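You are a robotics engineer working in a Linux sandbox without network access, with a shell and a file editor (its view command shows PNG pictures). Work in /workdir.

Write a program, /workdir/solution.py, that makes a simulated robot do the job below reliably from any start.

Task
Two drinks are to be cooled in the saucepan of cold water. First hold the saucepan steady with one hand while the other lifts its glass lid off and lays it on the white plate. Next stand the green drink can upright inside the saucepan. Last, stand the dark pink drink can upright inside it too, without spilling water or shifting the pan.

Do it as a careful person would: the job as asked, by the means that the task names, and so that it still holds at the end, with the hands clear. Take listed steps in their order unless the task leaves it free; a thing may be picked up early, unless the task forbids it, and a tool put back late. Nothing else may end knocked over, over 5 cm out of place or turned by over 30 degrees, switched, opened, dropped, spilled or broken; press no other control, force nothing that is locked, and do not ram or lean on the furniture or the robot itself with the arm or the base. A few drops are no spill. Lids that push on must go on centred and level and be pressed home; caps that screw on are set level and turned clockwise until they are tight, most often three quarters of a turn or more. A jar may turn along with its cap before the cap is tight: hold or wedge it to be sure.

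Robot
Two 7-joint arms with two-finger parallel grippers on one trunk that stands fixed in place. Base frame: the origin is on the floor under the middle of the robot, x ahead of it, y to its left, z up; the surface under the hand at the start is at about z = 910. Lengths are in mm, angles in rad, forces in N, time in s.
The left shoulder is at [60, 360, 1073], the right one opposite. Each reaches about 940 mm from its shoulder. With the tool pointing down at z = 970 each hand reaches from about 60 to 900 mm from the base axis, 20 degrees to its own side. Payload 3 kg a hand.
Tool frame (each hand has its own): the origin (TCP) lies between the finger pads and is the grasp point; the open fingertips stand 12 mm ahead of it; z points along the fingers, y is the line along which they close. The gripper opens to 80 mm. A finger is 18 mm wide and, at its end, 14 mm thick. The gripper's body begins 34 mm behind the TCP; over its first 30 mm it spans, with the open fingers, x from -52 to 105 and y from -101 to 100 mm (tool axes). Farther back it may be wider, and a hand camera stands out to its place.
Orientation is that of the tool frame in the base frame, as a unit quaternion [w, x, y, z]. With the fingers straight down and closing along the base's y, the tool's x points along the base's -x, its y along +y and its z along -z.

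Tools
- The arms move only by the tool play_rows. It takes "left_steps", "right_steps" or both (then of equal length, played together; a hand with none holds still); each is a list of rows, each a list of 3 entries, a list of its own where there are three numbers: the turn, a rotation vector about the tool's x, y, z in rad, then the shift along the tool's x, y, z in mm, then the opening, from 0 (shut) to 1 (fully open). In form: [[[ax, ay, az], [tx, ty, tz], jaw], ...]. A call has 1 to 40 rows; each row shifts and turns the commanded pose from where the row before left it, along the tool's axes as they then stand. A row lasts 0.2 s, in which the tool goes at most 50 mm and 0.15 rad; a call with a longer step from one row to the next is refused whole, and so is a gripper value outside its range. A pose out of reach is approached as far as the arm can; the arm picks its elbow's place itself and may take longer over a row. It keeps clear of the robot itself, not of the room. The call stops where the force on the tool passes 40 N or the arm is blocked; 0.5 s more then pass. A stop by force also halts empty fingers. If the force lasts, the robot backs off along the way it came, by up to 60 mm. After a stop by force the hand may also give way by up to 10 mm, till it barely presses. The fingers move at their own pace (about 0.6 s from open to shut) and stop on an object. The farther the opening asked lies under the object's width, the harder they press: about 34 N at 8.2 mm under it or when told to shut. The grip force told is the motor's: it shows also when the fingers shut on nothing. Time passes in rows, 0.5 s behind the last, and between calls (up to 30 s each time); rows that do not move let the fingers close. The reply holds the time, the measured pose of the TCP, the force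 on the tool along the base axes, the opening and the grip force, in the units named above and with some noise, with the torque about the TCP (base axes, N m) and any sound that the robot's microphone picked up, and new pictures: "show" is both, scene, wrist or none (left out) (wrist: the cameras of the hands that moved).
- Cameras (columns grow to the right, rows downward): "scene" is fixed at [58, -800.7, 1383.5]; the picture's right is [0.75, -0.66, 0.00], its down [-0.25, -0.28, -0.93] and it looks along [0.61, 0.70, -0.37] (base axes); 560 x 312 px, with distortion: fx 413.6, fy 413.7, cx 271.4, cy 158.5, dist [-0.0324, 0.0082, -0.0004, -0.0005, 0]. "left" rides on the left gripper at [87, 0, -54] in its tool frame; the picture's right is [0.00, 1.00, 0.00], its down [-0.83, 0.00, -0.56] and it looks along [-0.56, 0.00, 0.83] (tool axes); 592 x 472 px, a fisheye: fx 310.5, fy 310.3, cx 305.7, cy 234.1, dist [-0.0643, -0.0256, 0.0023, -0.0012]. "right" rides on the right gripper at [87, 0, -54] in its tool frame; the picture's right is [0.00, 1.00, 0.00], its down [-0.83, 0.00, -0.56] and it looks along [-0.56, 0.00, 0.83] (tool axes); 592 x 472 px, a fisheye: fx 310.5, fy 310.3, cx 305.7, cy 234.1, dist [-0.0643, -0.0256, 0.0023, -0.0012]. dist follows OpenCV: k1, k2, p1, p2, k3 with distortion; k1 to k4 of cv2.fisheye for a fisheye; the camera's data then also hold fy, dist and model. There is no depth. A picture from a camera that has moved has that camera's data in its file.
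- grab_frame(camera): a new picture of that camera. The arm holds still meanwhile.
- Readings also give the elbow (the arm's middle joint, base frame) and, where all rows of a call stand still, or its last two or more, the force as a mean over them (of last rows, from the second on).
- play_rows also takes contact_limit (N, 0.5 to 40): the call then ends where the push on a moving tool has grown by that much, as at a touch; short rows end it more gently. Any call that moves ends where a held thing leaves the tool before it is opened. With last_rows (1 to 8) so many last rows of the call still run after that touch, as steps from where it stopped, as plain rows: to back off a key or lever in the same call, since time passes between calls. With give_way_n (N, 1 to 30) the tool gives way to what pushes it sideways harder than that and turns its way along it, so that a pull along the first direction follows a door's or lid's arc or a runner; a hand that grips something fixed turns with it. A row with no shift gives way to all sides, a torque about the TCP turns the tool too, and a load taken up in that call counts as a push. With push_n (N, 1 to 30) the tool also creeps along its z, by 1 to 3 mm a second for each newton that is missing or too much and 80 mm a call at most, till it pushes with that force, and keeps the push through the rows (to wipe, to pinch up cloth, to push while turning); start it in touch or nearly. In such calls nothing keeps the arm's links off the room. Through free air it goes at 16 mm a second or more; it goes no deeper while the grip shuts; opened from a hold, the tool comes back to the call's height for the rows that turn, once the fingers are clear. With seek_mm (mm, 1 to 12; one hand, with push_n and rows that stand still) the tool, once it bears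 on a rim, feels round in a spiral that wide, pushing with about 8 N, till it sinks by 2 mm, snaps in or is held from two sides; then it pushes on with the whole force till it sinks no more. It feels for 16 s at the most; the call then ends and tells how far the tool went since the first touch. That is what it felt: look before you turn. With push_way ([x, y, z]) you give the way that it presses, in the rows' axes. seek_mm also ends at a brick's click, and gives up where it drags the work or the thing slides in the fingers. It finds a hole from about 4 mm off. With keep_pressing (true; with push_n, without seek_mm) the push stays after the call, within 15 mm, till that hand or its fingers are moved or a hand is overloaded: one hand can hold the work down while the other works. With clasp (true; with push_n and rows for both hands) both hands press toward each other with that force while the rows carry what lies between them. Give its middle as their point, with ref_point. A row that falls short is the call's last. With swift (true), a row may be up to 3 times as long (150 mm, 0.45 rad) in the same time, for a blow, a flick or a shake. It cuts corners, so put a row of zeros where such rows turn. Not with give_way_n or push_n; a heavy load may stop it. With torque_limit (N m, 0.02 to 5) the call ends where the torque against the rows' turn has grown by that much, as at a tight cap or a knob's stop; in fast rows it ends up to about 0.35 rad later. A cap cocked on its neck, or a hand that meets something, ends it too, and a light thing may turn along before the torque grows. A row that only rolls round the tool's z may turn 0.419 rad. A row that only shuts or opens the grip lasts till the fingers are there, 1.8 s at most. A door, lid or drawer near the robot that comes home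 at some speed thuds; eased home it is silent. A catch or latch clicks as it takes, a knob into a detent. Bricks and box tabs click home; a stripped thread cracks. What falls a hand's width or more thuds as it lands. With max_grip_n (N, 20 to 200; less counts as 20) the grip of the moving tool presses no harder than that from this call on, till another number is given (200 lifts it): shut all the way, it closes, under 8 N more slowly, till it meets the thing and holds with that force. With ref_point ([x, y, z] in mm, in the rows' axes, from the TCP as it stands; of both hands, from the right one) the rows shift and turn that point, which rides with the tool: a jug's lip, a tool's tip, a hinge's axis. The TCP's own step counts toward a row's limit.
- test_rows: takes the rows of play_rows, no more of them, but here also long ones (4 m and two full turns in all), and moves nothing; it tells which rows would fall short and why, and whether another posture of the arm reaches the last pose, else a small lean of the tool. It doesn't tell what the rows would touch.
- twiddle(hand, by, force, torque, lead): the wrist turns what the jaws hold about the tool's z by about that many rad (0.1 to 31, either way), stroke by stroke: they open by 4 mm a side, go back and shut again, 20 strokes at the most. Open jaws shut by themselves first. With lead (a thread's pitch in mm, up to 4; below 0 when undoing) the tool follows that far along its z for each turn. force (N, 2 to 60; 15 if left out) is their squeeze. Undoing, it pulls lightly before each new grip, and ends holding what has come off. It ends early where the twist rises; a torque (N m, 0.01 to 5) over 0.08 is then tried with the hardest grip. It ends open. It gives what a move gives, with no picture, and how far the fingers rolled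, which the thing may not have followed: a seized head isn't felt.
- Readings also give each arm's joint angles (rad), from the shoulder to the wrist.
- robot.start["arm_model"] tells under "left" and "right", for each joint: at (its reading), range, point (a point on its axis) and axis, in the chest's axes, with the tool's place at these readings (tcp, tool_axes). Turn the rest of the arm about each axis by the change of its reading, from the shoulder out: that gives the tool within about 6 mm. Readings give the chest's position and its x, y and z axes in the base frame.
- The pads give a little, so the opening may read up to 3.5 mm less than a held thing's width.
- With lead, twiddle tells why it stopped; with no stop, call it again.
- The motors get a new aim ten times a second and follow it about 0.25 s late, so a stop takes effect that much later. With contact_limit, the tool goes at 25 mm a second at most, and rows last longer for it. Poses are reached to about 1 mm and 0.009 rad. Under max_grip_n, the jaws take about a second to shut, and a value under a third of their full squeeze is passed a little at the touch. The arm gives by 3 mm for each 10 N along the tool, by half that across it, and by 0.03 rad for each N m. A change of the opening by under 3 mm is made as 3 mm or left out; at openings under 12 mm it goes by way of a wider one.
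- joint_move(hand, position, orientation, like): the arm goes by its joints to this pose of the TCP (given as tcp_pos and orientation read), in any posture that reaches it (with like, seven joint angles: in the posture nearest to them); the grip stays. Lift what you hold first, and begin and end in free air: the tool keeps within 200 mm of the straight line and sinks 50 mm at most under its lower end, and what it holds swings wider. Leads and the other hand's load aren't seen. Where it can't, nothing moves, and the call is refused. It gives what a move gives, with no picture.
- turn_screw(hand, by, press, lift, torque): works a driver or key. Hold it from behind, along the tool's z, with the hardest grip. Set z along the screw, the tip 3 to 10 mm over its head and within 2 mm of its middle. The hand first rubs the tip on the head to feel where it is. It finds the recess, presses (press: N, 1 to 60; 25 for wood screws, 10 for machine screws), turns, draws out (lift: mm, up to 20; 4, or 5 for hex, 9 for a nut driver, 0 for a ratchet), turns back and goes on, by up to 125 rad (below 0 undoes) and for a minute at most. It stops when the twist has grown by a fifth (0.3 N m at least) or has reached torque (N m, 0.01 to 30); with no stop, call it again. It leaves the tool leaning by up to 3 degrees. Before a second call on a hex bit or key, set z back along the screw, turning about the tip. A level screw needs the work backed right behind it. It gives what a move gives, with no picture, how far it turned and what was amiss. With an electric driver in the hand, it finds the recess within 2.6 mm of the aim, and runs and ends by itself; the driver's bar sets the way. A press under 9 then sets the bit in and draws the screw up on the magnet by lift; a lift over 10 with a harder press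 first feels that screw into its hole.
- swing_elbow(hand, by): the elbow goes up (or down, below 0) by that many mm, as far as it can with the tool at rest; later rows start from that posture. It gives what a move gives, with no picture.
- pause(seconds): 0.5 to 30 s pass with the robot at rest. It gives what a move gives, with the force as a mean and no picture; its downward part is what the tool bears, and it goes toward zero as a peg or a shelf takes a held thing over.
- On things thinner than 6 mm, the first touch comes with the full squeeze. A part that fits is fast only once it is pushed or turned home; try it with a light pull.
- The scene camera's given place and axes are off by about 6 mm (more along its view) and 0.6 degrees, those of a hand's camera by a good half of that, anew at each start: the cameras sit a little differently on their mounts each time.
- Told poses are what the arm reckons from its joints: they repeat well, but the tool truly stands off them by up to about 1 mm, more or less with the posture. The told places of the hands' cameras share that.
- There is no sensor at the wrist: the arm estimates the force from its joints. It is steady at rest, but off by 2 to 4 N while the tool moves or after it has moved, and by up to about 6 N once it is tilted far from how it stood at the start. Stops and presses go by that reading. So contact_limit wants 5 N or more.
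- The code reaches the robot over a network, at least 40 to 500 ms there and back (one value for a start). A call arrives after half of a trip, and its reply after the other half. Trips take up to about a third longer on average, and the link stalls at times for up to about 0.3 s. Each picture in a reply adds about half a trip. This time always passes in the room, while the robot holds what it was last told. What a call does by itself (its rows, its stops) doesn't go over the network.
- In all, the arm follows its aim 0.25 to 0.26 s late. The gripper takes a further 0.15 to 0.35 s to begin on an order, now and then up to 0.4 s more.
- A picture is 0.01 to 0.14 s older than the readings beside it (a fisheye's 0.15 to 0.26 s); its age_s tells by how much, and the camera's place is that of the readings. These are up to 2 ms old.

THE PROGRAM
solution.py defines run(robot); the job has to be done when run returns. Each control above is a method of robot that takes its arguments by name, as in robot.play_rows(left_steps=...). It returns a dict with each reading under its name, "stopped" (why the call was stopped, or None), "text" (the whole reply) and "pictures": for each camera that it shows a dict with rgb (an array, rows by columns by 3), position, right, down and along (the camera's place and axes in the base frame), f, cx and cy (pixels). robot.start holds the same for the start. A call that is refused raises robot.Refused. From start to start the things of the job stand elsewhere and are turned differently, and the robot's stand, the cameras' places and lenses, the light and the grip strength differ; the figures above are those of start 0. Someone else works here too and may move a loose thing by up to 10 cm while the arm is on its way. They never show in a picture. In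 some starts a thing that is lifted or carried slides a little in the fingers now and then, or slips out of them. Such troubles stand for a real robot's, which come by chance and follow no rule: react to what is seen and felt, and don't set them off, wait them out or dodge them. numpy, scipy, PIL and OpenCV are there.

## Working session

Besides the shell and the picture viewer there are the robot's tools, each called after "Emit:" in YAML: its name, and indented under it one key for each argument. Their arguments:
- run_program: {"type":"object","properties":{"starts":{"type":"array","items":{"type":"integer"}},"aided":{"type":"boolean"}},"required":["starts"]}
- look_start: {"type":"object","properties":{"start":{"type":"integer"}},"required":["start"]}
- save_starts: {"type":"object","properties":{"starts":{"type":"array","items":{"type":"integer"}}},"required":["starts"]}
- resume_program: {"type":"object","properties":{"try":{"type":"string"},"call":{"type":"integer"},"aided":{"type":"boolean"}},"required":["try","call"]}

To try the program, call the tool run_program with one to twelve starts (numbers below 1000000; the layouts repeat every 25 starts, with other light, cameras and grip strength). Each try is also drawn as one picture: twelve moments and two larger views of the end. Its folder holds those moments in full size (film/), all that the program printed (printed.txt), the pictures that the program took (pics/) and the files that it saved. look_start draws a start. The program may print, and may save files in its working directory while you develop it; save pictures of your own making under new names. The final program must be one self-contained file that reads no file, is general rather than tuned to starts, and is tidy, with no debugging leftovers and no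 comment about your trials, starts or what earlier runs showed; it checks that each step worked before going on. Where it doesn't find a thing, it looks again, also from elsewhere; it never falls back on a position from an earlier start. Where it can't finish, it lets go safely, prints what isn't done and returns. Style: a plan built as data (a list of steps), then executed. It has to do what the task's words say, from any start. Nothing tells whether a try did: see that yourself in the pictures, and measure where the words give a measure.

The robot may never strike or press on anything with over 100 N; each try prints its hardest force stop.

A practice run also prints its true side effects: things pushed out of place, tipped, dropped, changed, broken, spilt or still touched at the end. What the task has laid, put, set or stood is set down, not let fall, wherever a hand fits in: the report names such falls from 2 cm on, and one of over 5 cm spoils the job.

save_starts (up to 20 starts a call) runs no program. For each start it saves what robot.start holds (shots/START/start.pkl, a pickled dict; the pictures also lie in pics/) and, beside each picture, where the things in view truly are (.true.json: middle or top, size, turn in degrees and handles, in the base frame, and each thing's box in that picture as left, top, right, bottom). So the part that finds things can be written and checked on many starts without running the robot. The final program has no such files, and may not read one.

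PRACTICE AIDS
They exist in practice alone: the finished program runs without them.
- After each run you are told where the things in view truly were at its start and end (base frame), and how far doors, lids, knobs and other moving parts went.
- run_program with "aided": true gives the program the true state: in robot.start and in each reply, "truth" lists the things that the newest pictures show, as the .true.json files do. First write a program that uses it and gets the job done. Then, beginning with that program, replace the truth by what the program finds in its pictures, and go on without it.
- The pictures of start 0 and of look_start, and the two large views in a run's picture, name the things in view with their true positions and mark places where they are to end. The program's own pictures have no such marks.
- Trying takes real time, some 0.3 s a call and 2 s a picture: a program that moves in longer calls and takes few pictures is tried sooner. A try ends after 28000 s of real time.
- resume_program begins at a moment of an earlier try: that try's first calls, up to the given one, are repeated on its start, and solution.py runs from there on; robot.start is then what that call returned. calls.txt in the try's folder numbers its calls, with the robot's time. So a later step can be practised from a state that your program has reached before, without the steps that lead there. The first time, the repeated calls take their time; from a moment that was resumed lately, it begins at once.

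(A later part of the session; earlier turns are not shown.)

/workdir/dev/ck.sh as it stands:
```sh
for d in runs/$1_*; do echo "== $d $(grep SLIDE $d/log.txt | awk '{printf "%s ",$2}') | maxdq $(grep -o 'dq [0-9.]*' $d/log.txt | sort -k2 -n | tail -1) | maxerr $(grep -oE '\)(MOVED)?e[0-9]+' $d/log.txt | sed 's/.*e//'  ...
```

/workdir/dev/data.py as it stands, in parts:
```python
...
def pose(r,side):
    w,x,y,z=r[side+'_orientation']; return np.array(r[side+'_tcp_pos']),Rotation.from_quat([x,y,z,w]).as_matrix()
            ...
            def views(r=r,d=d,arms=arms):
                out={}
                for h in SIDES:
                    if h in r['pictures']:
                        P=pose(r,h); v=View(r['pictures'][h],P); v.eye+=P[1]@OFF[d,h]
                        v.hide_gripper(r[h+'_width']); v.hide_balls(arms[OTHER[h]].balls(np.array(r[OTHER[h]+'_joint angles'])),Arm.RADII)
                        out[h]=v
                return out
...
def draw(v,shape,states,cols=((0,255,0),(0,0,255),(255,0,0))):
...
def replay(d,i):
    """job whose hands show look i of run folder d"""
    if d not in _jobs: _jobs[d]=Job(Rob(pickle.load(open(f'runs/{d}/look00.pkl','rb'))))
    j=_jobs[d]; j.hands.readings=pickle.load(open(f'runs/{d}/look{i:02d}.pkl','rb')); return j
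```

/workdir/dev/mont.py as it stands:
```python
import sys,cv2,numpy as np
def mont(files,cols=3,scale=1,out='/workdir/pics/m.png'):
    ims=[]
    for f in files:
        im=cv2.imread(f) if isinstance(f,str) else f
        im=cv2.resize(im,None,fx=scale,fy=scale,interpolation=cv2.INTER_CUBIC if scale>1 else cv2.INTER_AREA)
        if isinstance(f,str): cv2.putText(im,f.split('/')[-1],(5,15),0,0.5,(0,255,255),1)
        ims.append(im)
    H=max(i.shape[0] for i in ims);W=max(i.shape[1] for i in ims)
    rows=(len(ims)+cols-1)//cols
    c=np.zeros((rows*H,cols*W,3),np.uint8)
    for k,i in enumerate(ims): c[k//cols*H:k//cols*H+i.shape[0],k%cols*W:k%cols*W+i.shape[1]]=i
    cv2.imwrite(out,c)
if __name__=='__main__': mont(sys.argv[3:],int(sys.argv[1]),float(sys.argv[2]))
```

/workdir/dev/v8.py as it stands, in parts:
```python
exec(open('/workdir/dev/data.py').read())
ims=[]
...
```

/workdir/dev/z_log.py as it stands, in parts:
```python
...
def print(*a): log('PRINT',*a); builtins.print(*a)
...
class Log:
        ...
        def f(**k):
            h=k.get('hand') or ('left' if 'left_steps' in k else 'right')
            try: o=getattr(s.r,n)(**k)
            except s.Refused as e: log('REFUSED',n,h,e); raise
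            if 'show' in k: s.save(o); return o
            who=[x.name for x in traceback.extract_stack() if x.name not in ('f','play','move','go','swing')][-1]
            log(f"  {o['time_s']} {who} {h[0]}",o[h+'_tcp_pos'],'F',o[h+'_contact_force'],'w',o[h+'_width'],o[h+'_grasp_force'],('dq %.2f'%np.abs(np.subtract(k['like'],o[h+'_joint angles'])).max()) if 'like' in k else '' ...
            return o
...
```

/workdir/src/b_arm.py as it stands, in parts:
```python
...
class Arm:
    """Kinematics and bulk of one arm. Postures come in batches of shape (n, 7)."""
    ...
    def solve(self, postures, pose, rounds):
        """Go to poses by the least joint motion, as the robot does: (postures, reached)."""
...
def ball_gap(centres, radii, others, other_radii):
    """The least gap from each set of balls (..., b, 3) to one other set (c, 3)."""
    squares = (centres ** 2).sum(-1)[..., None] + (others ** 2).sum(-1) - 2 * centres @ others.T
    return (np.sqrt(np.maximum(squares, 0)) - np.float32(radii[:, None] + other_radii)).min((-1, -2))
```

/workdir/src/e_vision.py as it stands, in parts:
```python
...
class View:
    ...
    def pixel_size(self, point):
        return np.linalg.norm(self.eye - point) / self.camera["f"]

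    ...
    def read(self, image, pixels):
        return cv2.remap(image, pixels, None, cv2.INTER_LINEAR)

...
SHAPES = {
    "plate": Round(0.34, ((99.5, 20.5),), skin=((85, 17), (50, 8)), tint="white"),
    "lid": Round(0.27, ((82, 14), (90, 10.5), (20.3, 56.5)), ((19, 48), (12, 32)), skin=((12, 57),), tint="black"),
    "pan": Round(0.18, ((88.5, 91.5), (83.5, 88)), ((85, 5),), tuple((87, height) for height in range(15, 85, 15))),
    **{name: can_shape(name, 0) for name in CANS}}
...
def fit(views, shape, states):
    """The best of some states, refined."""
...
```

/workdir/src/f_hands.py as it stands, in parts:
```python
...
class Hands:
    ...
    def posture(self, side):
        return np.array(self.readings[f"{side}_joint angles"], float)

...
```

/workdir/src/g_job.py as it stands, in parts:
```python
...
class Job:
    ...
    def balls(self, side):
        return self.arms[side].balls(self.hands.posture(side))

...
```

Emit:
run_program:
  starts: [1022,2023,30002,41004,52005,63007,74012,85013,96016,107020,218001,329009]

```text
start 1022: the program ran to its end; ended at 396 s after 201 calls; force stops 0; side effects: can cherry tipped; can cherry was dropped, not set down; drink can was let fall 9 cm into its place; picture: runs/012_start1022/film.png
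truly, at the start (base frame, mm): saucepan middle [523.0, -199.0, 959.0], turned -121.0 degrees; saucepan lid middle [565.0, -127.0, 1025.0], turned -121.0 degrees; greasy plate middle [578.0, 182.0, 920.0], turned -80.0 degrees; drink can middle [888.0, -127.0, 977.0], turned -102.0 degrees; saucepan top [565.0, -127.0, 915.0], turned -121.0 degrees; drink can middle [931.0, -247.0, 977.0], turned 111.0 degrees; dishwasher tablet middle [780.0, -291.0, 917.0], turned 90.0 degrees; dishwasher tablet middle [780.0, -231.0, 917.0], turned 115.0 degrees; dishwasher tablet middle [780.0, -171.0, 917.0], turned 140.0 degrees
truly, at the end (base frame, mm): saucepan middle [522.0, -199.0, 959.0], turned -121.0 degrees; saucepan lid middle [577.0, 181.0, 952.0], turned -90.0 degrees; greasy plate middle [578.0, 182.0, 920.0], turned -80.0 degrees; drink can middle [602.0, -126.0, 982.0], turned -81.0 degrees; saucepan top [565.0, -127.0, 915.0], turned -121.0 degrees; drink can middle [918.0, -344.0, 939.0], turned -165.0 degrees; dishwasher tablet middle [780.0, -231.0, 917.0], turned 115.0 degrees; dishwasher tablet middle [780.0, -291.0, 917.0], turned 90.0 degrees; dishwasher tablet middle [780.0, -171.0, 917.0], turned 140.0 degrees
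truly, parts that move: top kitchen sink unit drawer slides from 0 (shut) to 475 (open) mm: 0 at the start, 0 to 0 on the way, 0 at the end; second kitchen sink unit drawer slides from 0 (shut) to 475 (open) mm: 0 at the start, 0 to 0 on the way, 0 at the end
Trying to stand the pink can in the pan: the right hand was held up: stopped in row 7 (right hand): the held thing left the tool.
Trying to stand the pink can in the pan: the pink can is not to be found.
Trying to stand the pink can in the pan: the pink can is not to be found.
Trying to stand the pink can in the pan: the pink can is not to be found.
Trying to stand the pink can in the pan: the pink can is not to be found.
Trying to stand the pink can in the pan: the pink can is not to be found.
Trying to stand the pink can in the pan: the pink can is not to be found.
Trying to stand the pink can in the pan: the pink can is not to be found.
Trying to stand the pink can in the pan: the pink can is not to be found.
Trying to stand the pink can in the pan: the pink can is not to be found.
Trying to stand the pink can in the pan: the pink can is not to be found.
Trying to stand the pink can in the pan: the pink can is not to be found.
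Trying to stand the pink can in the pan: the pink can is not to be found.
Not done: stand the pink can in the pan; take the hands clear.

start 2023: the program ran to its end; ended at 192 s after 82 calls; force stops 0; side effects: none; picture: runs/012_start2023/film.png
truly, at the start (base frame, mm): saucepan middle [481.0, -213.0, 959.0], turned -8.0 degrees; saucepan lid middle [398.0, -201.0, 1025.0], turned -8.0 degrees; greasy plate middle [480.0, 247.0, 920.0], turned 103.0 degrees; drink can middle [876.0, 282.0, 977.0], turned -66.0 degrees; saucepan top [398.0, -201.0, 915.0], turned -8.0 degrees; drink can middle [860.0, -228.0, 977.0], turned 0.0 degrees; dishwasher tablet middle [730.0, -291.0, 917.0], turned 90.0 degrees; dishwasher tablet middle [730.0, -231.0, 917.0], turned 115.0 degrees; dishwasher tablet middle [730.0, -171.0, 917.0], turned 140.0 degrees
truly, at the end (base frame, mm): saucepan middle [481.0, -213.0, 959.0], turned -8.0 degrees; saucepan lid middle [481.0, 247.0, 952.0], turned 65.0 degrees; greasy plate middle [480.0, 247.0, 920.0], turned 103.0 degrees; drink can middle [379.0, -170.0, 982.0], turned -133.0 degrees; drink can middle [415.0, -234.0, 982.0], turned 125.0 degrees; dishwasher tablet middle [730.0, -231.0, 917.0], turned 115.0 degrees; dishwasher tablet middle [730.0, -291.0, 917.0], turned 90.0 degrees; dishwasher tablet middle [730.0, -171.0, 917.0], turned 140.0 degrees
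truly, parts that move: top kitchen sink unit drawer slides from 0 (shut) to 475 (open) mm: 0 at the start, 0 to 0 on the way, 0 at the end; second kitchen sink unit drawer slides from 0 (shut) to 475 (open) mm: 0 at the start, 0 to 0 on the way, 0 at the end; tap spout turns from 0 (shut) to 60 (open) degrees: 0 at the start, 0 to 0 on the way, 0 at the end; tap lever turns from 0 (shut) to 40 (open) degrees: -0 at the start, -0 to -0 on the way, -0 at the end
Done: the lid lies on the plate and both cans stand in the pan.

start 30002: the program ran to its end; ended at 198 s after 79 calls; force stops 0; side effects: none; picture: runs/012_start30002/film.png
truly, at the start (base frame, mm): saucepan middle [413.0, -209.0, 959.0], turned -89.0 degrees; saucepan lid middle [412.0, -126.0, 1025.0], turned -89.0 degrees; greasy plate middle [557.0, 152.0, 920.0], turned -171.0 degrees; drink can middle [826.0, 98.0, 977.0], turned 108.0 degrees; saucepan top [412.0, -126.0, 915.0], turned -89.0 degrees; drink can middle [718.0, -55.0, 977.0], turned 175.0 degrees; tap spout middle [742.0, 504.0, 1182.0], turned to 0.0 degrees (shut 0.0, open 60.0); dishwasher tablet middle [630.0, -320.0, 917.0], turned 140.0 degrees; dishwasher tablet middle [630.0, -380.0, 917.0], turned 115.0 degrees; tap lever middle [820.0, 445.0, 982.0], turned to -0.0 degrees (shut 0.0, open 40.0); dishwasher tablet middle [630.0, -440.0, 917.0], turned 90.0 degrees; top kitchen sink unit drawer middle [516.0, -298.0, 786.0], slid to 0.0 (shut 0.0, open 475.0)
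truly, at the end (base frame, mm): saucepan middle [413.0, -209.0, 959.0], turned -89.0 degrees; saucepan lid middle [558.0, 151.0, 952.0], turned -67.0 degrees; greasy plate middle [557.0, 152.0, 920.0], turned -171.0 degrees; drink can middle [430.0, -93.0, 982.0], turned 16.0 degrees; saucepan top [412.0, -126.0, 915.0], turned -89.0 degrees; drink can middle [394.0, -162.0, 982.0], turned -148.0 degrees; tap spout middle [742.0, 504.0, 1182.0], turned to 0.0 degrees (shut 0.0, open 60.0); dishwasher tablet middle [630.0, -320.0, 917.0], turned 140.0 degrees
truly, parts that move: tap spout turns from 0 (shut) to 60 (open) degrees: 0 at the start, 0 to 0 on the way, 0 at the end; tap lever turns from 0 (shut) to 40 (open) degrees: -0 at the start, -0 to -0 on the way, -0 at the end; top kitchen sink unit drawer slides from 0 (shut) to 475 (open) mm: 0 at the start, 0 to 0 on the way, 0 at the end; second kitchen sink unit drawer slides from 0 (shut) to 475 (open) mm: 0 at the start, 0 to 0 on the way, 0 at the end
Done: the lid lies on the plate and both cans stand in the pan.

start 41004: the program ran to its end; ended at 182 s after 84 calls; force stops 0; side effects: none; picture: runs/012_start41004/film.png
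truly, at the start (base frame, mm): saucepan middle [519.0, -342.0, 959.0], turned -90.0 degrees; saucepan lid middle [519.0, -259.0, 1025.0], turned -90.0 degrees; greasy plate middle [499.0, 18.0, 920.0], turned -108.0 degrees; drink can middle [926.0, -21.0, 977.0], turned 176.0 degrees; saucepan top [519.0, -259.0, 915.0], turned -90.0 degrees; drink can middle [784.0, 7.0, 977.0], turned 113.0 degrees; dishwasher tablet middle [730.0, -290.0, 917.0], turned 90.0 degrees; dishwasher tablet middle [730.0, -230.0, 917.0], turned 115.0 degrees; dishwasher tablet middle [730.0, -170.0, 917.0], turned 140.0 degrees
truly, at the end (base frame, mm): saucepan middle [518.0, -342.0, 959.0], turned -90.0 degrees; saucepan lid middle [499.0, 17.0, 952.0], turned -62.0 degrees; greasy plate middle [499.0, 18.0, 920.0], turned -108.0 degrees; drink can middle [517.0, -223.0, 982.0], turned 119.0 degrees; drink can middle [519.0, -296.0, 982.0], turned 167.0 degrees; dishwasher tablet middle [730.0, -230.0, 917.0], turned 115.0 degrees; dishwasher tablet middle [730.0, -290.0, 917.0], turned 90.0 degrees; dishwasher tablet middle [730.0, -170.0, 917.0], turned 140.0 degrees
truly, parts that move: kitchen window sash turns from 0 (shut) to 80 (open) degrees: 0 at the start, 0 to 0 on the way, 0 at the end
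Done: the lid lies on the plate and both cans stand in the pan.

start 52005: the program ran to its end; ended at 210 s after 89 calls; force stops 0; side effects: none; picture: runs/012_start52005/film.png
truly, at the start (base frame, mm): saucepan middle [503.0, -316.0, 959.0], turned -180.0 degrees; saucepan lid middle [586.0, -315.0, 1025.0], turned -180.0 degrees; greasy plate middle [489.0, 122.0, 920.0], turned 101.0 degrees; drink can middle [737.0, 260.0, 977.0], turned 63.0 degrees; saucepan top [586.0, -315.0, 915.0], turned -180.0 degrees; drink can middle [892.0, -49.0, 977.0], turned 5.0 degrees; dishwasher tablet middle [730.0, -291.0, 917.0], turned 90.0 degrees; dishwasher tablet middle [730.0, -231.0, 917.0], turned 115.0 degrees; dishwasher tablet middle [730.0, -171.0, 917.0], turned 140.0 degrees
truly, at the end (base frame, mm): saucepan middle [502.0, -318.0, 959.0], turned -179.0 degrees; saucepan lid middle [488.0, 121.0, 952.0], turned -149.0 degrees; greasy plate middle [489.0, 122.0, 920.0], turned 101.0 degrees; drink can middle [586.0, -280.0, 982.0], turned -43.0 degrees; drink can middle [582.0, -355.0, 982.0], turned 52.0 degrees; whisk middle [993.0, -637.0, 1412.0], turned 92.0 degrees
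truly, parts that move: top kitchen sink unit drawer slides from 0 (shut) to 475 (open) mm: 0 at the start, 0 to 0 on the way, 0 at the end; second kitchen sink unit drawer slides from 0 (shut) to 475 (open) mm: 0 at the start, 0 to 0 on the way, 0 at the end; tap lever turns from 0 (shut) to 40 (open) degrees: -0 at the start, -0 to -0 on the way, -0 at the end; tap spout turns from 0 (shut) to 60 (open) degrees: 0 at the start, 0 to 0 on the way, 0 at the end
Trying to hold the pan and lay its lid on the plate: the right hand was held up: stopped in row 4 (left hand): the arm was blocked (arm near the other arm).
Done: the lid lies on the plate and both cans stand in the pan.

start 63007: the program ran to its end; ended at 214 s after 80 calls; force stops 0; side effects: none; picture: runs/012_start63007/film.png
truly, at the start (base frame, mm): saucepan middle [537.0, -248.0, 959.0], turned -26.0 degrees; saucepan lid middle [462.0, -212.0, 1025.0], turned -26.0 degrees; greasy plate middle [576.0, 234.0, 920.0], turned -79.0 degrees; drink can middle [775.0, 76.0, 977.0], turned -110.0 degrees; saucepan top [462.0, -212.0, 915.0], turned -26.0 degrees; drink can middle [961.0, -254.0, 977.0], turned 98.0 degrees
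truly, at the end (base frame, mm): saucepan middle [537.0, -248.0, 959.0], turned -25.0 degrees; saucepan lid middle [576.0, 233.0, 952.0], turned 41.0 degrees; greasy plate middle [576.0, 234.0, 920.0], turned -79.0 degrees; drink can middle [442.0, -179.0, 982.0], turned -153.0 degrees; drink can middle [482.0, -240.0, 982.0], turned -154.0 degrees
truly, parts that move: top kitchen sink unit drawer slides from 0 (shut) to 475 (open) mm: 0 at the start, 0 to 0 on the way, 0 at the end; second kitchen sink unit drawer slides from 0 (shut) to 475 (open) mm: 0 at the start, 0 to 0 on the way, 0 at the end
Done: the lid lies on the plate and both cans stand in the pan.

start 74012: the program ran to its end; ended at 250 s after 100 calls; force stops 0; side effects: none; picture: runs/012_start74012/film.png
truly, at the start (base frame, mm): saucepan middle [659.0, 111.0, 959.0], turned -1.0 degrees; saucepan lid middle [576.0, 113.0, 1025.0], turned -1.0 degrees; greasy plate middle [584.0, 344.0, 920.0], turned -103.0 degrees; drink can middle [875.0, 260.0, 977.0], turned -64.0 degrees; saucepan top [576.0, 113.0, 915.0], turned -1.0 degrees; drink can middle [892.0, 62.0, 977.0], turned 98.0 degrees; dishwasher tablet middle [780.0, -120.0, 917.0], turned 140.0 degrees; dishwasher tablet middle [780.0, -180.0, 917.0], turned 115.0 degrees; dishwasher tablet middle [780.0, -240.0, 917.0], turned 90.0 degrees; top kitchen sink unit drawer middle [666.0, -98.0, 786.0], slid to 0.0 (shut 0.0, open 475.0)
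truly, at the end (base frame, mm): saucepan middle [660.0, 111.0, 959.0], turned -1.0 degrees; saucepan lid middle [585.0, 346.0, 952.0], turned 26.0 degrees; greasy plate middle [584.0, 344.0, 920.0], turned -103.0 degrees; drink can middle [614.0, 114.0, 982.0], turned -42.0 degrees; saucepan top [576.0, 114.0, 915.0], turned -1.0 degrees; drink can middle [539.0, 118.0, 982.0], turned 62.0 degrees; dishwasher tablet middle [780.0, -120.0, 917.0], turned 140.0 degrees
truly, parts that move: top kitchen sink unit drawer slides from 0 (shut) to 475 (open) mm: 0 at the start, 0 to 0 on the way, 0 at the end; second kitchen sink unit drawer slides from 0 (shut) to 475 (open) mm: 0 at the start, 0 to 0 on the way, 0 at the end; tap spout turns from 0 (shut) to 60 (open) degrees: 0 at the start, 0 to 0 on the way, 0 at the end; tap lever turns from 0 (shut) to 40 (open) degrees: -0 at the start, -0 to -0 on the way, -0 at the end
Trying to stand the pink can in the pan: the grip on the pink can is not sound.
Done: the lid lies on the plate and both cans stand in the pan.

start 85013: the program ran to its end; ended at 191 s after 80 calls; force stops 0; side effects: none; picture: runs/012_start85013/film.png
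truly, at the start (base frame, mm): saucepan middle [591.0, -155.0, 959.0], turned 10.0 degrees; saucepan lid middle [509.0, -171.0, 1025.0], turned 11.0 degrees; greasy plate middle [631.0, 223.0, 920.0], turned 180.0 degrees; drink can middle [801.0, 339.0, 977.0], turned -126.0 degrees; saucepan top [509.0, -170.0, 915.0], turned 10.0 degrees; drink can middle [833.0, -16.0, 977.0], turned 3.0 degrees
truly, at the end (base frame, mm): saucepan middle [591.0, -155.0, 959.0], turned 10.0 degrees; saucepan lid middle [630.0, 221.0, 952.0], turned 64.0 degrees; greasy plate middle [631.0, 223.0, 920.0], turned 180.0 degrees; drink can middle [528.0, -202.0, 982.0], turned -180.0 degrees; drink can middle [490.0, -140.0, 982.0], turned -18.0 degrees
truly, parts that move: top kitchen sink unit drawer slides from 0 (shut) to 475 (open) mm: 0 at the start, 0 to 0 on the way, 0 at the end; second kitchen sink unit drawer slides from 0 (shut) to 475 (open) mm: 0 at the start, 0 to 0 on the way, 0 at the end; tap spout turns from 0 (shut) to 60 (open) degrees: 0 at the start, 0 to 0 on the way, 0 at the end; tap lever turns from 0 (shut) to 40 (open) degrees: -0 at the start, -0 to -0 on the way, -0 at the end
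Done: the lid lies on the plate and both cans stand in the pan.

start 96016: the program ran to its end; ended at 232 s after 80 calls; force stops 0; side effects: none; picture: runs/012_start96016/film.png
truly, at the start (base frame, mm): saucepan middle [341.0, -106.0, 959.0], turned 141.0 degrees; saucepan lid middle [405.0, -159.0, 1025.0], turned 141.0 degrees; greasy plate middle [327.0, 238.0, 920.0], turned -77.0 degrees; drink can middle [752.0, -90.0, 977.0], turned -95.0 degrees; drink can middle [617.0, 85.0, 977.0], turned -8.0 degrees; dishwasher tablet middle [580.0, -291.0, 917.0], turned 90.0 degrees; dishwasher tablet middle [580.0, -231.0, 917.0], turned 115.0 degrees; dishwasher tablet middle [580.0, -171.0, 917.0], turned 140.0 degrees
truly, at the end (base frame, mm): saucepan middle [342.0, -105.0, 959.0], turned 141.0 degrees; saucepan lid middle [328.0, 240.0, 952.0], turned 156.0 degrees; greasy plate middle [327.0, 239.0, 920.0], turned -77.0 degrees; drink can middle [389.0, -192.0, 982.0], turned -119.0 degrees; drink can middle [424.0, -126.0, 982.0], turned -71.0 degrees; dishwasher tablet middle [580.0, -231.0, 917.0], turned 115.0 degrees; dishwasher tablet middle [580.0, -171.0, 917.0], turned 140.0 degrees; dishwasher tablet middle [580.0, -291.0, 917.0], turned 90.0 degrees
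truly, parts that move: top kitchen sink unit drawer slides from 0 (shut) to 475 (open) mm: 0 at the start, 0 to 0 on the way, 0 at the end; second kitchen sink unit drawer slides from 0 (shut) to 475 (open) mm: 0 at the start, 0 to 0 on the way, 0 at the end
Trying to stand the green can in the pan: the right arm has nowhere to look from.
Done: the lid lies on the plate and both cans stand in the pan.

start 107020: the program ran to its end; ended at 747 s after 324 calls; force stops 0; side effects: none; picture: runs/012_start107020/film.png
truly, at the start (base frame, mm): saucepan middle [711.0, 188.0, 959.0], turned -19.0 degrees; saucepan lid middle [633.0, 216.0, 1025.0], turned -19.0 degrees; greasy plate middle [348.0, 666.0, 920.0], turned 104.0 degrees; drink can middle [637.0, 511.0, 977.0], turned -48.0 degrees; saucepan top [633.0, 216.0, 915.0], turned -19.0 degrees; drink can middle [878.0, 499.0, 977.0], turned -163.0 degrees; dishwasher tablet middle [708.0, 466.0, 917.0], turned -175.0 degrees
truly, at the end (base frame, mm): saucepan middle [716.0, 191.0, 959.0], turned -18.0 degrees; saucepan lid middle [307.0, 714.0, 959.0], turned 43.0 degrees; greasy plate middle [345.0, 665.0, 920.0], turned 99.0 degrees; drink can middle [670.0, 198.0, 982.0], turned -107.0 degrees; drink can middle [604.0, 234.0, 982.0], turned 143.0 degrees; dishwasher tablet middle [708.0, 466.0, 917.0], turned -175.0 degrees
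truly, parts that move: top kitchen sink unit drawer slides from 0 (shut) to 475 (open) mm: 0 at the start, 0 to 0 on the way, 0 at the end; second kitchen sink unit drawer slides from 0 (shut) to 475 (open) mm: 0 at the start, 0 to 0 on the way, 0 at the end; tap lever turns from 0 (shut) to 40 (open) degrees: -0 at the start, -0 to -0 on the way, -0 at the end; tap spout turns from 0 (shut) to 60 (open) degrees: 0 at the start, 0 to 0 on the way, 0 at the end; kitchen window handle turns from 0 (shut) to 90 (open) degrees: 0 at the start, 0 to 0 on the way, 0 at the end
Trying to hold the pan and lay its lid on the plate: the left hand was held up: it fell short.
Trying to hold the pan and lay its lid on the plate: the plate is not to be found.
Trying to hold the pan and lay its lid on the plate: the left hand was held up: it fell short.
Trying to hold the pan and lay its lid on the plate: the left hand was held up: it fell short.
solution.py:1394: RuntimeWarning: invalid value encountered in arccos
  R=m.poses['grasp'][1]; return f"{m.side} {m.name} c{m.cost:.1f} lean{np.degrees(np.arccos(-R[2,2])):.0f} sl{np.degrees(np.arcsin(R[2,1])):.0f} cam{R[2,0]:.1f}"
Trying to hold the pan and lay its lid on the plate: the left hand was held up: it fell short.
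Trying to hold the pan and lay its lid on the plate: the left hand was held up: it fell short.
Trying to hold the pan and lay its lid on the plate: the left hand was held up: it fell short.
Trying to hold the pan and lay its lid on the plate: the plate is not to be found.
Trying to hold the pan and lay its lid on the plate: the plate is not to be found.
Trying to hold the pan and lay its lid on the plate: the plate is not to be found.
Trying to hold the pan and lay its lid on the plate: the left hand was held up: it fell short.
Trying to hold the pan and lay its lid on the plate: the plate is not to be found.
Not done: hold the pan and lay its lid on the plate; stand the green can in the pan; stand the pink can in the pan; take the hands clear.

start 218001: the program ran to its end; ended at 187 s after 78 calls; force stops 0; side effects: none; picture: runs/012_start218001/film.png
truly, at the start (base frame, mm): saucepan middle [442.0, -141.0, 959.0], turned -94.0 degrees; saucepan lid middle [448.0, -58.0, 1025.0], turned -94.0 degrees; greasy plate middle [564.0, 270.0, 920.0], turned -8.0 degrees; drink can middle [786.0, 210.0, 977.0], turned -131.0 degrees; saucepan top [448.0, -58.0, 915.0], turned -94.0 degrees; drink can middle [855.0, 75.0, 977.0], turned 2.0 degrees; dishwasher tablet middle [730.0, -180.0, 917.0], turned 115.0 degrees; dishwasher tablet middle [730.0, -240.0, 917.0], turned 90.0 degrees; dishwasher tablet middle [730.0, -120.0, 917.0], turned 140.0 degrees; top kitchen sink unit drawer middle [616.0, -98.0, 786.0], slid to 0.0 (shut 0.0, open 475.0)
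truly, at the end (base frame, mm): saucepan middle [441.0, -141.0, 959.0], turned -94.0 degrees; saucepan lid middle [563.0, 270.0, 952.0], turned -53.0 degrees; greasy plate middle [564.0, 270.0, 920.0], turned -8.0 degrees; drink can middle [466.0, -90.0, 982.0], turned -172.0 degrees; saucepan top [448.0, -58.0, 915.0], turned -94.0 degrees; drink can middle [429.0, -27.0, 982.0], turned -49.0 degrees
truly, parts that move: top kitchen sink unit drawer slides from 0 (shut) to 475 (open) mm: 0 at the start, 0 to 0 on the way, 0 at the end; second kitchen sink unit drawer slides from 0 (shut) to 475 (open) mm: 0 at the start, 0 to 0 on the way, 0 at the end
Done: the lid lies on the plate and both cans stand in the pan.

start 329009: the program ran to its end; ended at 178 s after 77 calls; force stops 0; side effects: none; picture: runs/012_start329009/film.png
truly, at the start (base frame, mm): saucepan middle [604.0, -268.0, 959.0], turned -107.0 degrees; saucepan lid middle [629.0, -189.0, 1025.0], turned -107.0 degrees; greasy plate middle [562.0, 263.0, 920.0], turned 143.0 degrees; drink can middle [902.0, 368.0, 977.0], turned -115.0 degrees; saucepan top [629.0, -189.0, 915.0], turned -107.0 degrees; drink can middle [864.0, 35.0, 977.0], turned 173.0 degrees; dishwasher tablet middle [780.0, -180.0, 917.0], turned 115.0 degrees; dishwasher tablet middle [780.0, -120.0, 917.0], turned 140.0 degrees; dishwasher tablet middle [780.0, -240.0, 917.0], turned 90.0 degrees
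truly, at the end (base frame, mm): saucepan middle [603.0, -268.0, 959.0], turned -108.0 degrees; saucepan lid middle [563.0, 262.0, 952.0], turned -106.0 degrees; greasy plate middle [562.0, 263.0, 920.0], turned 143.0 degrees; drink can middle [661.0, -207.0, 982.0], turned -133.0 degrees; saucepan top [628.0, -189.0, 915.0], turned -108.0 degrees; drink can middle [597.0, -171.0, 982.0], turned 175.0 degrees; dishwasher tablet middle [780.0, -240.0, 917.0], turned 90.0 degrees
truly, parts that move: top kitchen sink unit drawer slides from 0 (shut) to 475 (open) mm: 0 at the start, 0 to 0 on the way, 0 at the end; second kitchen sink unit drawer slides from 0 (shut) to 475 (open) mm: 0 at the start, 0 to 0 on the way, 0 at the end; tap spout turns from 0 (shut) to 60 (open) degrees: 0 at the start, 0 to 0 on the way, 0 at the end; tap lever turns from 0 (shut) to 40 (open) degrees: -0 at the start, -0 to -0 on the way, -0 at the end
Done: the lid lies on the plate and both cans stand in the pan.
```

```bash
cd /workdir && sh dev/ck.sh 012
```

```text
== runs/012_start1022 0.0 0.0 0.5 0.0 0.0  | maxdq dq 0.12 | maxerr 
SEEK ('pink can', False, Thing(foot=array([ 931.4, -246.4,  910. ]), yaw=0.0, trust=0.0))
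SEEK ('pink can', False, Thing(foot=array([ 931.4, -246.4,  910. ]), yaw=0.0, trust=0.0))
SEEK ('pink can', False, Thing(foot=array([ 931.4, -246.4,  910. ]), yaw=0.0, trust=0.0))
SEEK ('pink can', False, Thing(foot=array([ 931.4, -246.4,  910. ]), yaw=0.0, trust=0.0))
  152.5 carry r [873.7, -256.0, 1162.1] F [-0.9, -1.2, 1.8] w 9.4 0.0  STOP stopped in row 7 (right hand): the held   
== runs/012_start107020 0.0 0.5 0.5 0.0 0.5 5.5  | maxdq dq 0.32 | maxerr 
LOOK 3 aim  LID(632,215) PLA(306,712)MOVED GRE(635,511) PIN(877,507) PAN(632,215,-18d)
LOOK 10 aim  LID(307,712) PLA(351,664)MOVED GRE(637,510) PIN(880,500) PAN(635,214,-22d)
SEEK ('plate', False, Thing(foot=array([349.4, 663.6, 910. ]), yaw=0.0, trust=np.float64(0.5864235687841627)))
SEEK ('plate', False, Thing(foot=array([349.4, 663.6, 910. ]), yaw=0.0, trust=np.float64(0.5864235687841627)))
== runs/012_start2023 -0.5 0 0.5 0.0 0.0 -1.0  | maxdq dq 0.56 | maxerr 
== runs/012_start218001 -0.5 0 0.0 -0.5 0.5 1.0  | maxdq dq 0.06 | maxerr 
== runs/012_start30002 0.0 0.0 0.5 0.0 0.0 1.0  | maxdq dq 0.07 | maxerr 
== runs/012_start329009 -0.5 0.5 0.0 0.0 0.0 1.0  | maxdq dq 0.04 | maxerr 
== runs/012_start41004 0.0 0.5 0.0 1.0 0.0 -0.5  | maxdq dq 0.11 | maxerr 
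== runs/012_start52005 0.0 0.0 0.0 0.5 0.5 0.5  | maxdq dq 0.15 | maxerr 
REFUSED joint_move right it found no way there; nothing moved
  81.8 release l [406.6, -321.7, 1073.7] F [-0.6, -0.2, -0.3] w 80.0 0.1   ['left hand out of reach, approached as far as the arm can', 'stops so far'] 
  75.8 travel r [513.9, 10.4, 1148.7] F [0.7, -1.5, -0.7] w 79.9 0.1  STOP stopped in row 4 (left hand): the arm wa ['stops so far'] 
== runs/012_start63007 -0.5 0 0.5 0.0 0.0 0.0  | maxdq dq 0.31 | maxerr 
LOOK 22 line_up  LID(577,195)MOVED pla(575,233) GRE(441,-181) pin(957,-251) PAN(462,-213,-25d)
LOOK 24 find  LID(576,232)MOVED PLA(575,233) GRE(441,-181) PIN(482,-242) PAN(459,-213,-24d)
== runs/012_start74012 0 0 0.5 0.5 58.5 0.5 0.0  | maxdq dq 0.12 | maxerr 
== runs/012_start85013 0.0 0 0.5 0.0 0.0 -0.5  | maxdq dq 0.23 | maxerr 
== runs/012_start96016 -0.5 0.0 0.0 3.0 -0.5 0.0  | maxdq dq 0.19 | maxerr 
```

```bash
cd /workdir; sed -n 8,62p runs/012_start107020/log.txt | grep -v travel | cut -c1-150; echo; grep -B7 -A4 REFUSED runs/012_start52005/log.txt | cut -c1-150; grep PLAN_LID runs/012_start52005/log.txt; echo; grep -B4 -A1 "152.5 carry" runs/012_start1022/log.txt | cut -c1-130; grep -B2 -A2 "58.5$" runs/012_start74012/log.txt | cut -c1-130
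```

```text
LOOK 1 find  LID(630,211) PLA(346,664) GRE(635,507) PIN(872,495) PAN(630,211,-20d)
LOOK 1 find  LID(632,210) PLA(346,664) GRE(635,507) PIN(873,495) PAN(632,210,-20d)
PLAN_LID_MOVE right pan c2.9 lean51 sl-51 cam0.1 / left lid c0.4 lean0 sl0 cam0.0
LOOK 2 aim  LID(632,214) PLA(346,664) GRE(635,511) PIN(877,502) PAN(632,214,-18d)
  28.3 close_in r [795.5, 103.2, 1038.6] F [-2.3, -0.2, 3.6] w 80.0 0.1    
LOOK 3 aim  LID(632,215) PLA(306,712)MOVED GRE(635,511) PIN(877,507) PAN(632,215,-18d)
  33.9 close_in r [819.5, 152.7, 993.9] F [-3.8, -1.2, 2.4] w 80.0 0.0    
  37.2 grip r [819.5, 152.6, 992.7] F [-4.2, 0.0, 2.6] w 20.3 18.6    
LOOK 4 aim  LID(632,216) pla(306,712) GRE(635,511) pin(877,507) pan(632,215,-18d)
  42.1 close_in l [631.9, 215.6, 1111.8] F [0.7, 1.1, 0.5] w 80.0 0.1    
LOOK 5 aim  LID(633,216) pla(306,712) GRE(635,511) pin(877,507) pan(632,215,-18d)
  47.6 close_in l [633.2, 216.5, 1042.1] F [-0.4, 0.0, 1.3] w 80.0 0.1    
  49.7 grip l [633.3, 216.3, 1042.5] F [-1.4, -0.1, 1.1] w 40.2 23.3    
  52.8 carry l [632.5, 215.8, 1069.8] F [-0.2, 0.1, -4.6] w 40.2 23.3    
SLIDE_BETWEEN 0.0
  54.9 carry l [632.5, 215.5, 1074.3] F [-0.1, -0.3, -4.6] w 40.2 23.4    
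  60.4 carry l [307.3, 713.3, 1073.3] F [1.4, 0.5, -3.8] w 40.2 23.0    
SLIDE_BETWEEN 0.5
LOOK 8 line_up  lid(633,216) pla(306,712) GRE(635,511) PIN(877,507) pan(632,215,-18d)
  63.2 line_up l [305.9, 712.2, 1074.3] F [1.5, 1.1, -4.4] w 40.2 22.6    
  68.2 lower l [305.8, 712.3, 982.9] F [0.7, 0.2, -1.3] w 40.2 22.6    
  71.0 lower l [305.9, 712.4, 975.9] F [-0.5, 0.3, -2.9] w 40.2 23.4  STOP stopped in row 10 (left hand): the force  
  72.7 lower l [305.6, 711.7, 975.8] F [-0.8, -0.1, -2.0] w 40.2 23.2  STOP stopped in row 5 (left hand): the force   
  74.4 grip l [305.6, 711.8, 975.8] F [-0.4, 0.4, -0.5] w 80.0 0.1    
  78.1 release l [305.3, 711.5, 1165.2] F [0.1, 1.4, -1.7] w 80.0 0.0    
  82.8 grip r [820.3, 153.1, 992.5] F [-2.2, -0.4, 2.0] w 80.0 0.1    
  86.7 release r [780.4, 75.7, 1164.8] F [-3.5, 0.2, 2.5] w 80.0 0.0    
LOOK 9 find  LID(307,712) pla(306,712) GRE(635,511) PIN(877,509) PAN(629,222,-21d)
LOOK 9 find  LID(307,712) pla(306,712) GRE(635,511) PIN(877,509) PAN(629,222,-21d)
PLAN_CAN_MOVE left green can c1.0 lean14 sl0 cam-0.2
LOOK 10 aim  LID(307,712) PLA(351,664)MOVED GRE(637,510) PIN(880,500) PAN(635,214,-22d)
  103.6 close_in l [621.3, 500.4, 1087.2] F [0.4, 1.2, -0.1] w 80.0 0.0    
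LOOK 11 aim  LID(307,712) PLA(354,665) GRE(637,511) PIN(880,500) PAN(634,215,-22d)
  109.3 close_in l [636.5, 510.6, 1018.3] F [0.2, -0.1, 0.0] w 80.0 0.1    
LOOK 12 aim  LID(307,712) PLA(355,662) GRE(637,511) PIN(880,500) PAN(634,214,-22d)
  111.7 close_in l [636.3, 510.8, 1019.6] F [0.0, -0.1, -0.5] w 80.0 0.0    
  113.7 grip l [636.8, 510.7, 1019.8] F [0.2, 1.1, 1.7] w 57.6 22.8    
  116.8 carry l [636.6, 510.3, 1046.8] F [-0.5, 0.1, -4.9] w 57.6 22.5    
SLIDE_BETWEEN 0.5
  119.8 carry l [637.0, 510.3, 1149.1] F [0.4, 1.4, -5.8] w 57.6 22.9    
  123.2 carry l [665.2, 196.6, 1147.8] F [0.0, 1.2, -4.2] w 57.5 22.7    
SLIDE_BETWEEN 0.0
LOOK 15 line_up  LID(307,712) PLA(355,662) gre(637,511) pin(880,500) PAN(634,215,-22d)
  126.0 line_up l [665.3, 196.8, 1148.4] F [0.0, 0.4, -4.3] w 57.5 21.9    
  131.8 lower l [665.3, 196.4, 1039.0] F [0.5, 1.1, -2.7] w 57.5 22.3    
  135.4 lower l [665.5, 197.0, 1024.8] F [0.0, 1.3, -2.6] w 57.5 22.7  STOP stopped in row 14 (left hand): the force  
  137.1 grip l [665.5, 197.1, 1024.8] F [0.1, 1.1, -0.1] w 80.0 0.1    

LOOK 8 line_up  lid(586,-316) PLA(488,121) GRE(735,258) PIN(879,-53) pan(587,-316,182d)
  58.2 line_up r [488.2, 121.9, 1073.4] F [-0.4, -0.5, -2.1] w 40.9 20.3    
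  63.3 lower r [488.0, 121.5, 981.4] F [-0.3, -1.0, -2.0] w 40.9 20.3    
  66.7 lower r [487.9, 122.3, 968.7] F [-0.8, -1.5, -1.8] w 40.9 20.7  STOP stopped in row 14 (right hand): the forc  
  68.3 grip r [487.2, 121.5, 968.8] F [-0.3, -1.0, 0.2] w 79.9 0.1    
  72.0 release r [481.8, 113.3, 1165.1] F [0.0, -0.6, 0.2] w 79.9 0.0    
  74.3 travel r [509.3, 30.9, 1144.3] F [-1.2, -1.2, -0.9] w 79.9 0.1 dq 0.03   
REFUSED joint_move right it found no way there; nothing moved
  75.8 travel r [513.9, 10.4, 1148.7] F [0.7, -1.5, -0.7] w 79.9 0.1  STOP stopped in row 4 (left hand): the arm wa ['stops so far'] 
PRINT Trying to hold the pan and lay its lid on the plate: the right hand was held up: stopped in row 4 (left hand): the arm was blocked (arm near the
  77.1 grip r [513.7, 10.8, 1148.7] F [0.2, -1.2, -0.7] w 79.9 0.0   ['stops so far'] 
  79.5 grip l [394.9, -320.8, 993.1] F [-0.7, 0.4, -0.3] w 80.0 0.0   ['stops so far'] 
PLAN_LID_MOVE left pan c2.0 lean30 sl0 cam-0.5 / right lid c0.4 lean8 sl0 cam-0.1

  144.2 close_in r [929.5, -246.2, 1023.2] F [-0.9, -0.5, 1.6] w 79.8 0.0    
  146.4 grip r [928.8, -246.7, 1022.7] F [-0.2, -1.1, 1.6] w 57.2 28.3    
  149.3 carry r [929.0, -246.8, 1051.7] F [-0.9, -1.0, -1.7] w 57.2 28.1    
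SLIDE_BETWEEN 0.0
  152.5 carry r [873.7, -256.0, 1162.1] F [-0.9, -1.2, 1.8] w 9.4 0.0  STOP stopped in row 7 (right hand): the held   
PRINT Trying to stand the pink can in the pan: the right hand was held up: stopped in row 7 (right hand): the held thing left the 
  176.2 grip l [893.0, 63.4, 1022.6] F [0.0, 0.3, -2.6] w 57.7 24.0    
  179.8 carry l [893.4, 64.1, 1052.3] F [1.3, 0.9, -0.4] w 49.9 22.6    
SLIDE_BETWEEN 58.5
  182.7 lower l [892.6, 63.7, 1060.6] F [1.1, 0.5, -2.5] w 0.0 18.8  STOP stopped in row 7 (left hand): the held t  
PRINT Trying to stand the pink can in the pan: the grip on the pink can is not sound.
```

```bash
cd /workdir && cat > /tmp/t.py <<'EOF'
import sys; sys.path.insert(0,'dev')
exec(open('dev/data.py').read())
ims=[]
for d,i,n,sts in (('012_start107020',3,'plate',[[348,666,910,0],[306,712,910,0]]),('012_start107020',8,'plate',[[348,666,910,0],[306,712,910,0]]),('012_start63007',22,'lid',[[576,233,922,0],[577,195,922,0]])):
    j=replay(d,i); vs=j.views()
    for v in vs:
        F=[fit([v],SHAPES[n],np.array([st],float)) for st in sts]
        print(d,i,[(f.state[:2],round(f.score,2),round(f.shown,2),round(f.trust,3)) for f in F],v.pixel_size(np.array(sts[0][:3])))
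        if F[1].shown>0.2: ims.append(draw(v,SHAPES[n],sts))
mont(ims,3,.8)
EOF
rm -f pics/m.png; python3 /tmp/t.py
```

```text
012_start107020 3 [(array([336.59, 654.59]), np.float64(0.0), np.float64(0.0), np.float64(0.0)), (array([293.64, 699.64]), np.float64(0.0), np.float64(0.0), np.float64(0.0))] 1.8437763604228246
012_start107020 3 [(array([330.35, 683.65]), np.float64(0.22), np.float64(1.0), np.float64(0.011)), (array([306., 712.]), np.float64(0.45), np.float64(1.0), np.float64(0.075))] 2.6671158599609748
012_start107020 8 [(array([348.28, 665.32]), np.float64(0.25), np.float64(1.0), 1), (array([311.36, 717.08]), np.float64(0.17), np.float64(1.0), np.float64(0.421))] 0.8253865219633009
012_start107020 8 [(array([362.4 , 683.07]), np.float64(0.05), np.float64(0.15), np.float64(0.0)), (array([323.45, 730.41]), np.float64(0.09), np.float64(0.15), np.float64(0.0))] 2.571189784955035
012_start63007 22 [(array([567.7, 224.7]), np.float64(0.0), np.float64(0.0), np.float64(0.0)), (array([568.99, 186.99]), np.float64(0.0), np.float64(0.0), np.float64(0.0))] 1.4169493776171278
012_start63007 22 [(array([577.63, 229.08]), np.float64(0.14), np.float64(1.0), np.float64(0.014)), (array([576.37, 195.  ]), np.float64(0.27), np.float64(1.0), np.float64(0.13))] 1.9808569707729435
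```

View /workdir/pics/m.png

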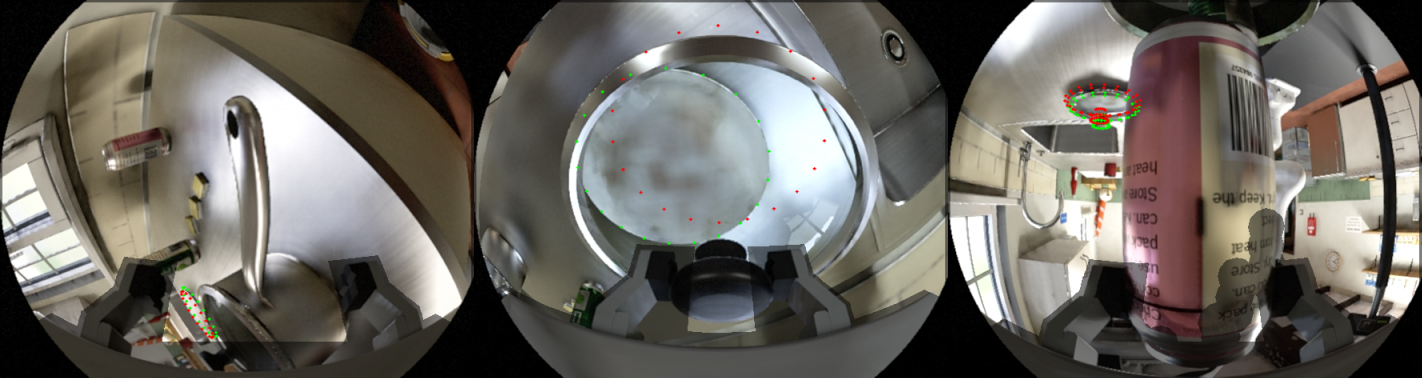

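```bash
cd /workdir && grep -B5 -m2 "fell short" runs/012_start107020/log.txt | cut -c1-170; cat > /tmp/t.py <<'EOF'
import sys; sys.path.insert(0,'dev')
exec(open('dev/data.py').read())
j=replay('012_start52005',8); L=j.balls('left'); print(j.hands.posture('left'),j.hands.posture('right'),ball_gap(L,Arm.RADII,j.balls('right'),Arm.RADII))
a=j.arms['right']; P=j.hands.pose('right'); q=j.hands.posture('right')[None]
for p in ([481.8,113.3,1165.1],[509.3,30.9,1144.3],[513.9,10.4,1148.7]):
    q,ok=a.solve(q,(np.array([p]),P[1][None]),10); B=a.balls(q[0]); G=np.linalg.norm(L[:,None]-B,axis=-1)-Arm.RADII[:,None]-Arm.RADII; print(G.min(),np.unravel_index(G.argmin(),G.shape))
j=replay('012_start52005',9); B=j.balls('right'); G=np.linalg.norm(L[:,None]-B,axis=-1)-Arm.RADII[:,None]-Arm.RADII; print(j.hands.pose('right')[0],G.min(),np.dstack(np.unravel_index(np.argsort(G.ravel())[:4],G.shape))[0].tolist())
print([int(np.linalg.norm(B[i]-B[i+1])) for i in range(16)])
EOF
python3 /tmp/t.py; ls runs/012_start1022/*.pkl | wc -l
```

```text
  234.8 grip l [308.5, 717.3, 975.4] F [-1.4, -1.7, 17.6] w 40.0 22.9    
  237.6 carry l [306.3, 715.4, 988.4] F [0.9, 0.9, -3.8] w 40.0 22.6    
  238.7 lower l [307.7, 716.9, 981.7] F [0.2, 0.4, -1.6] w 40.0 23.0    
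  241.1 lower l [307.9, 717.0, 976.0] F [0.3, 0.9, -1.8] w 40.0 22.8  STOP stopped in row 8 (left hand): the force   
  242.8 lower l [308.0, 717.1, 976.0] F [0.2, 0.7, -1.2] w 40.0 22.8  STOP stopped in row 5 (left hand): the force   
PRINT Trying to hold the pan and lay its lid on the plate: the left hand was held up: it fell short.
--
  323.4 grip l [309.0, 717.7, 976.1] F [-4.7, -0.7, 19.5] w 39.9 22.7    
  326.1 carry l [308.2, 715.2, 988.1] F [0.0, 1.4, -3.2] w 39.9 23.4    
  327.2 lower l [308.9, 716.1, 982.6] F [-0.5, 1.6, -1.3] w 39.9 23.1    
  329.9 lower l [309.0, 716.7, 976.2] F [0.0, 1.6, -1.6] w 39.9 23.3  STOP stopped in row 9 (left hand): the force   
  331.3 lower l [309.0, 716.8, 976.2] F [-0.1, 1.5, -1.9] w 39.9 23.3  STOP stopped in row 4 (left hand): the force   
PRINT Trying to hold the pan and lay its lid on the plate: the left hand was held up: it fell short.
[ 1.82  0.84 -0.86  1.43  0.13  0.88  1.15] [ 0.69  0.22  0.17  1.81 -0.04  0.98  0.04] 58.742493
68.51911926269531 (np.int64(11), np.int64(0))
84.08331298828125 (np.int64(11), np.int64(0))
88.15740966796875 (np.int64(11), np.int64(0))
[ 513.7   10.8 1148.7] 68.12002563476562 [[14, 4], [11, 0], [10, 0], [14, 0]]
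[60, 77, 59, 110, 71, 74, 54, 60, 66, 61, 65, 75, 45, 52, 50, 55]
82
```

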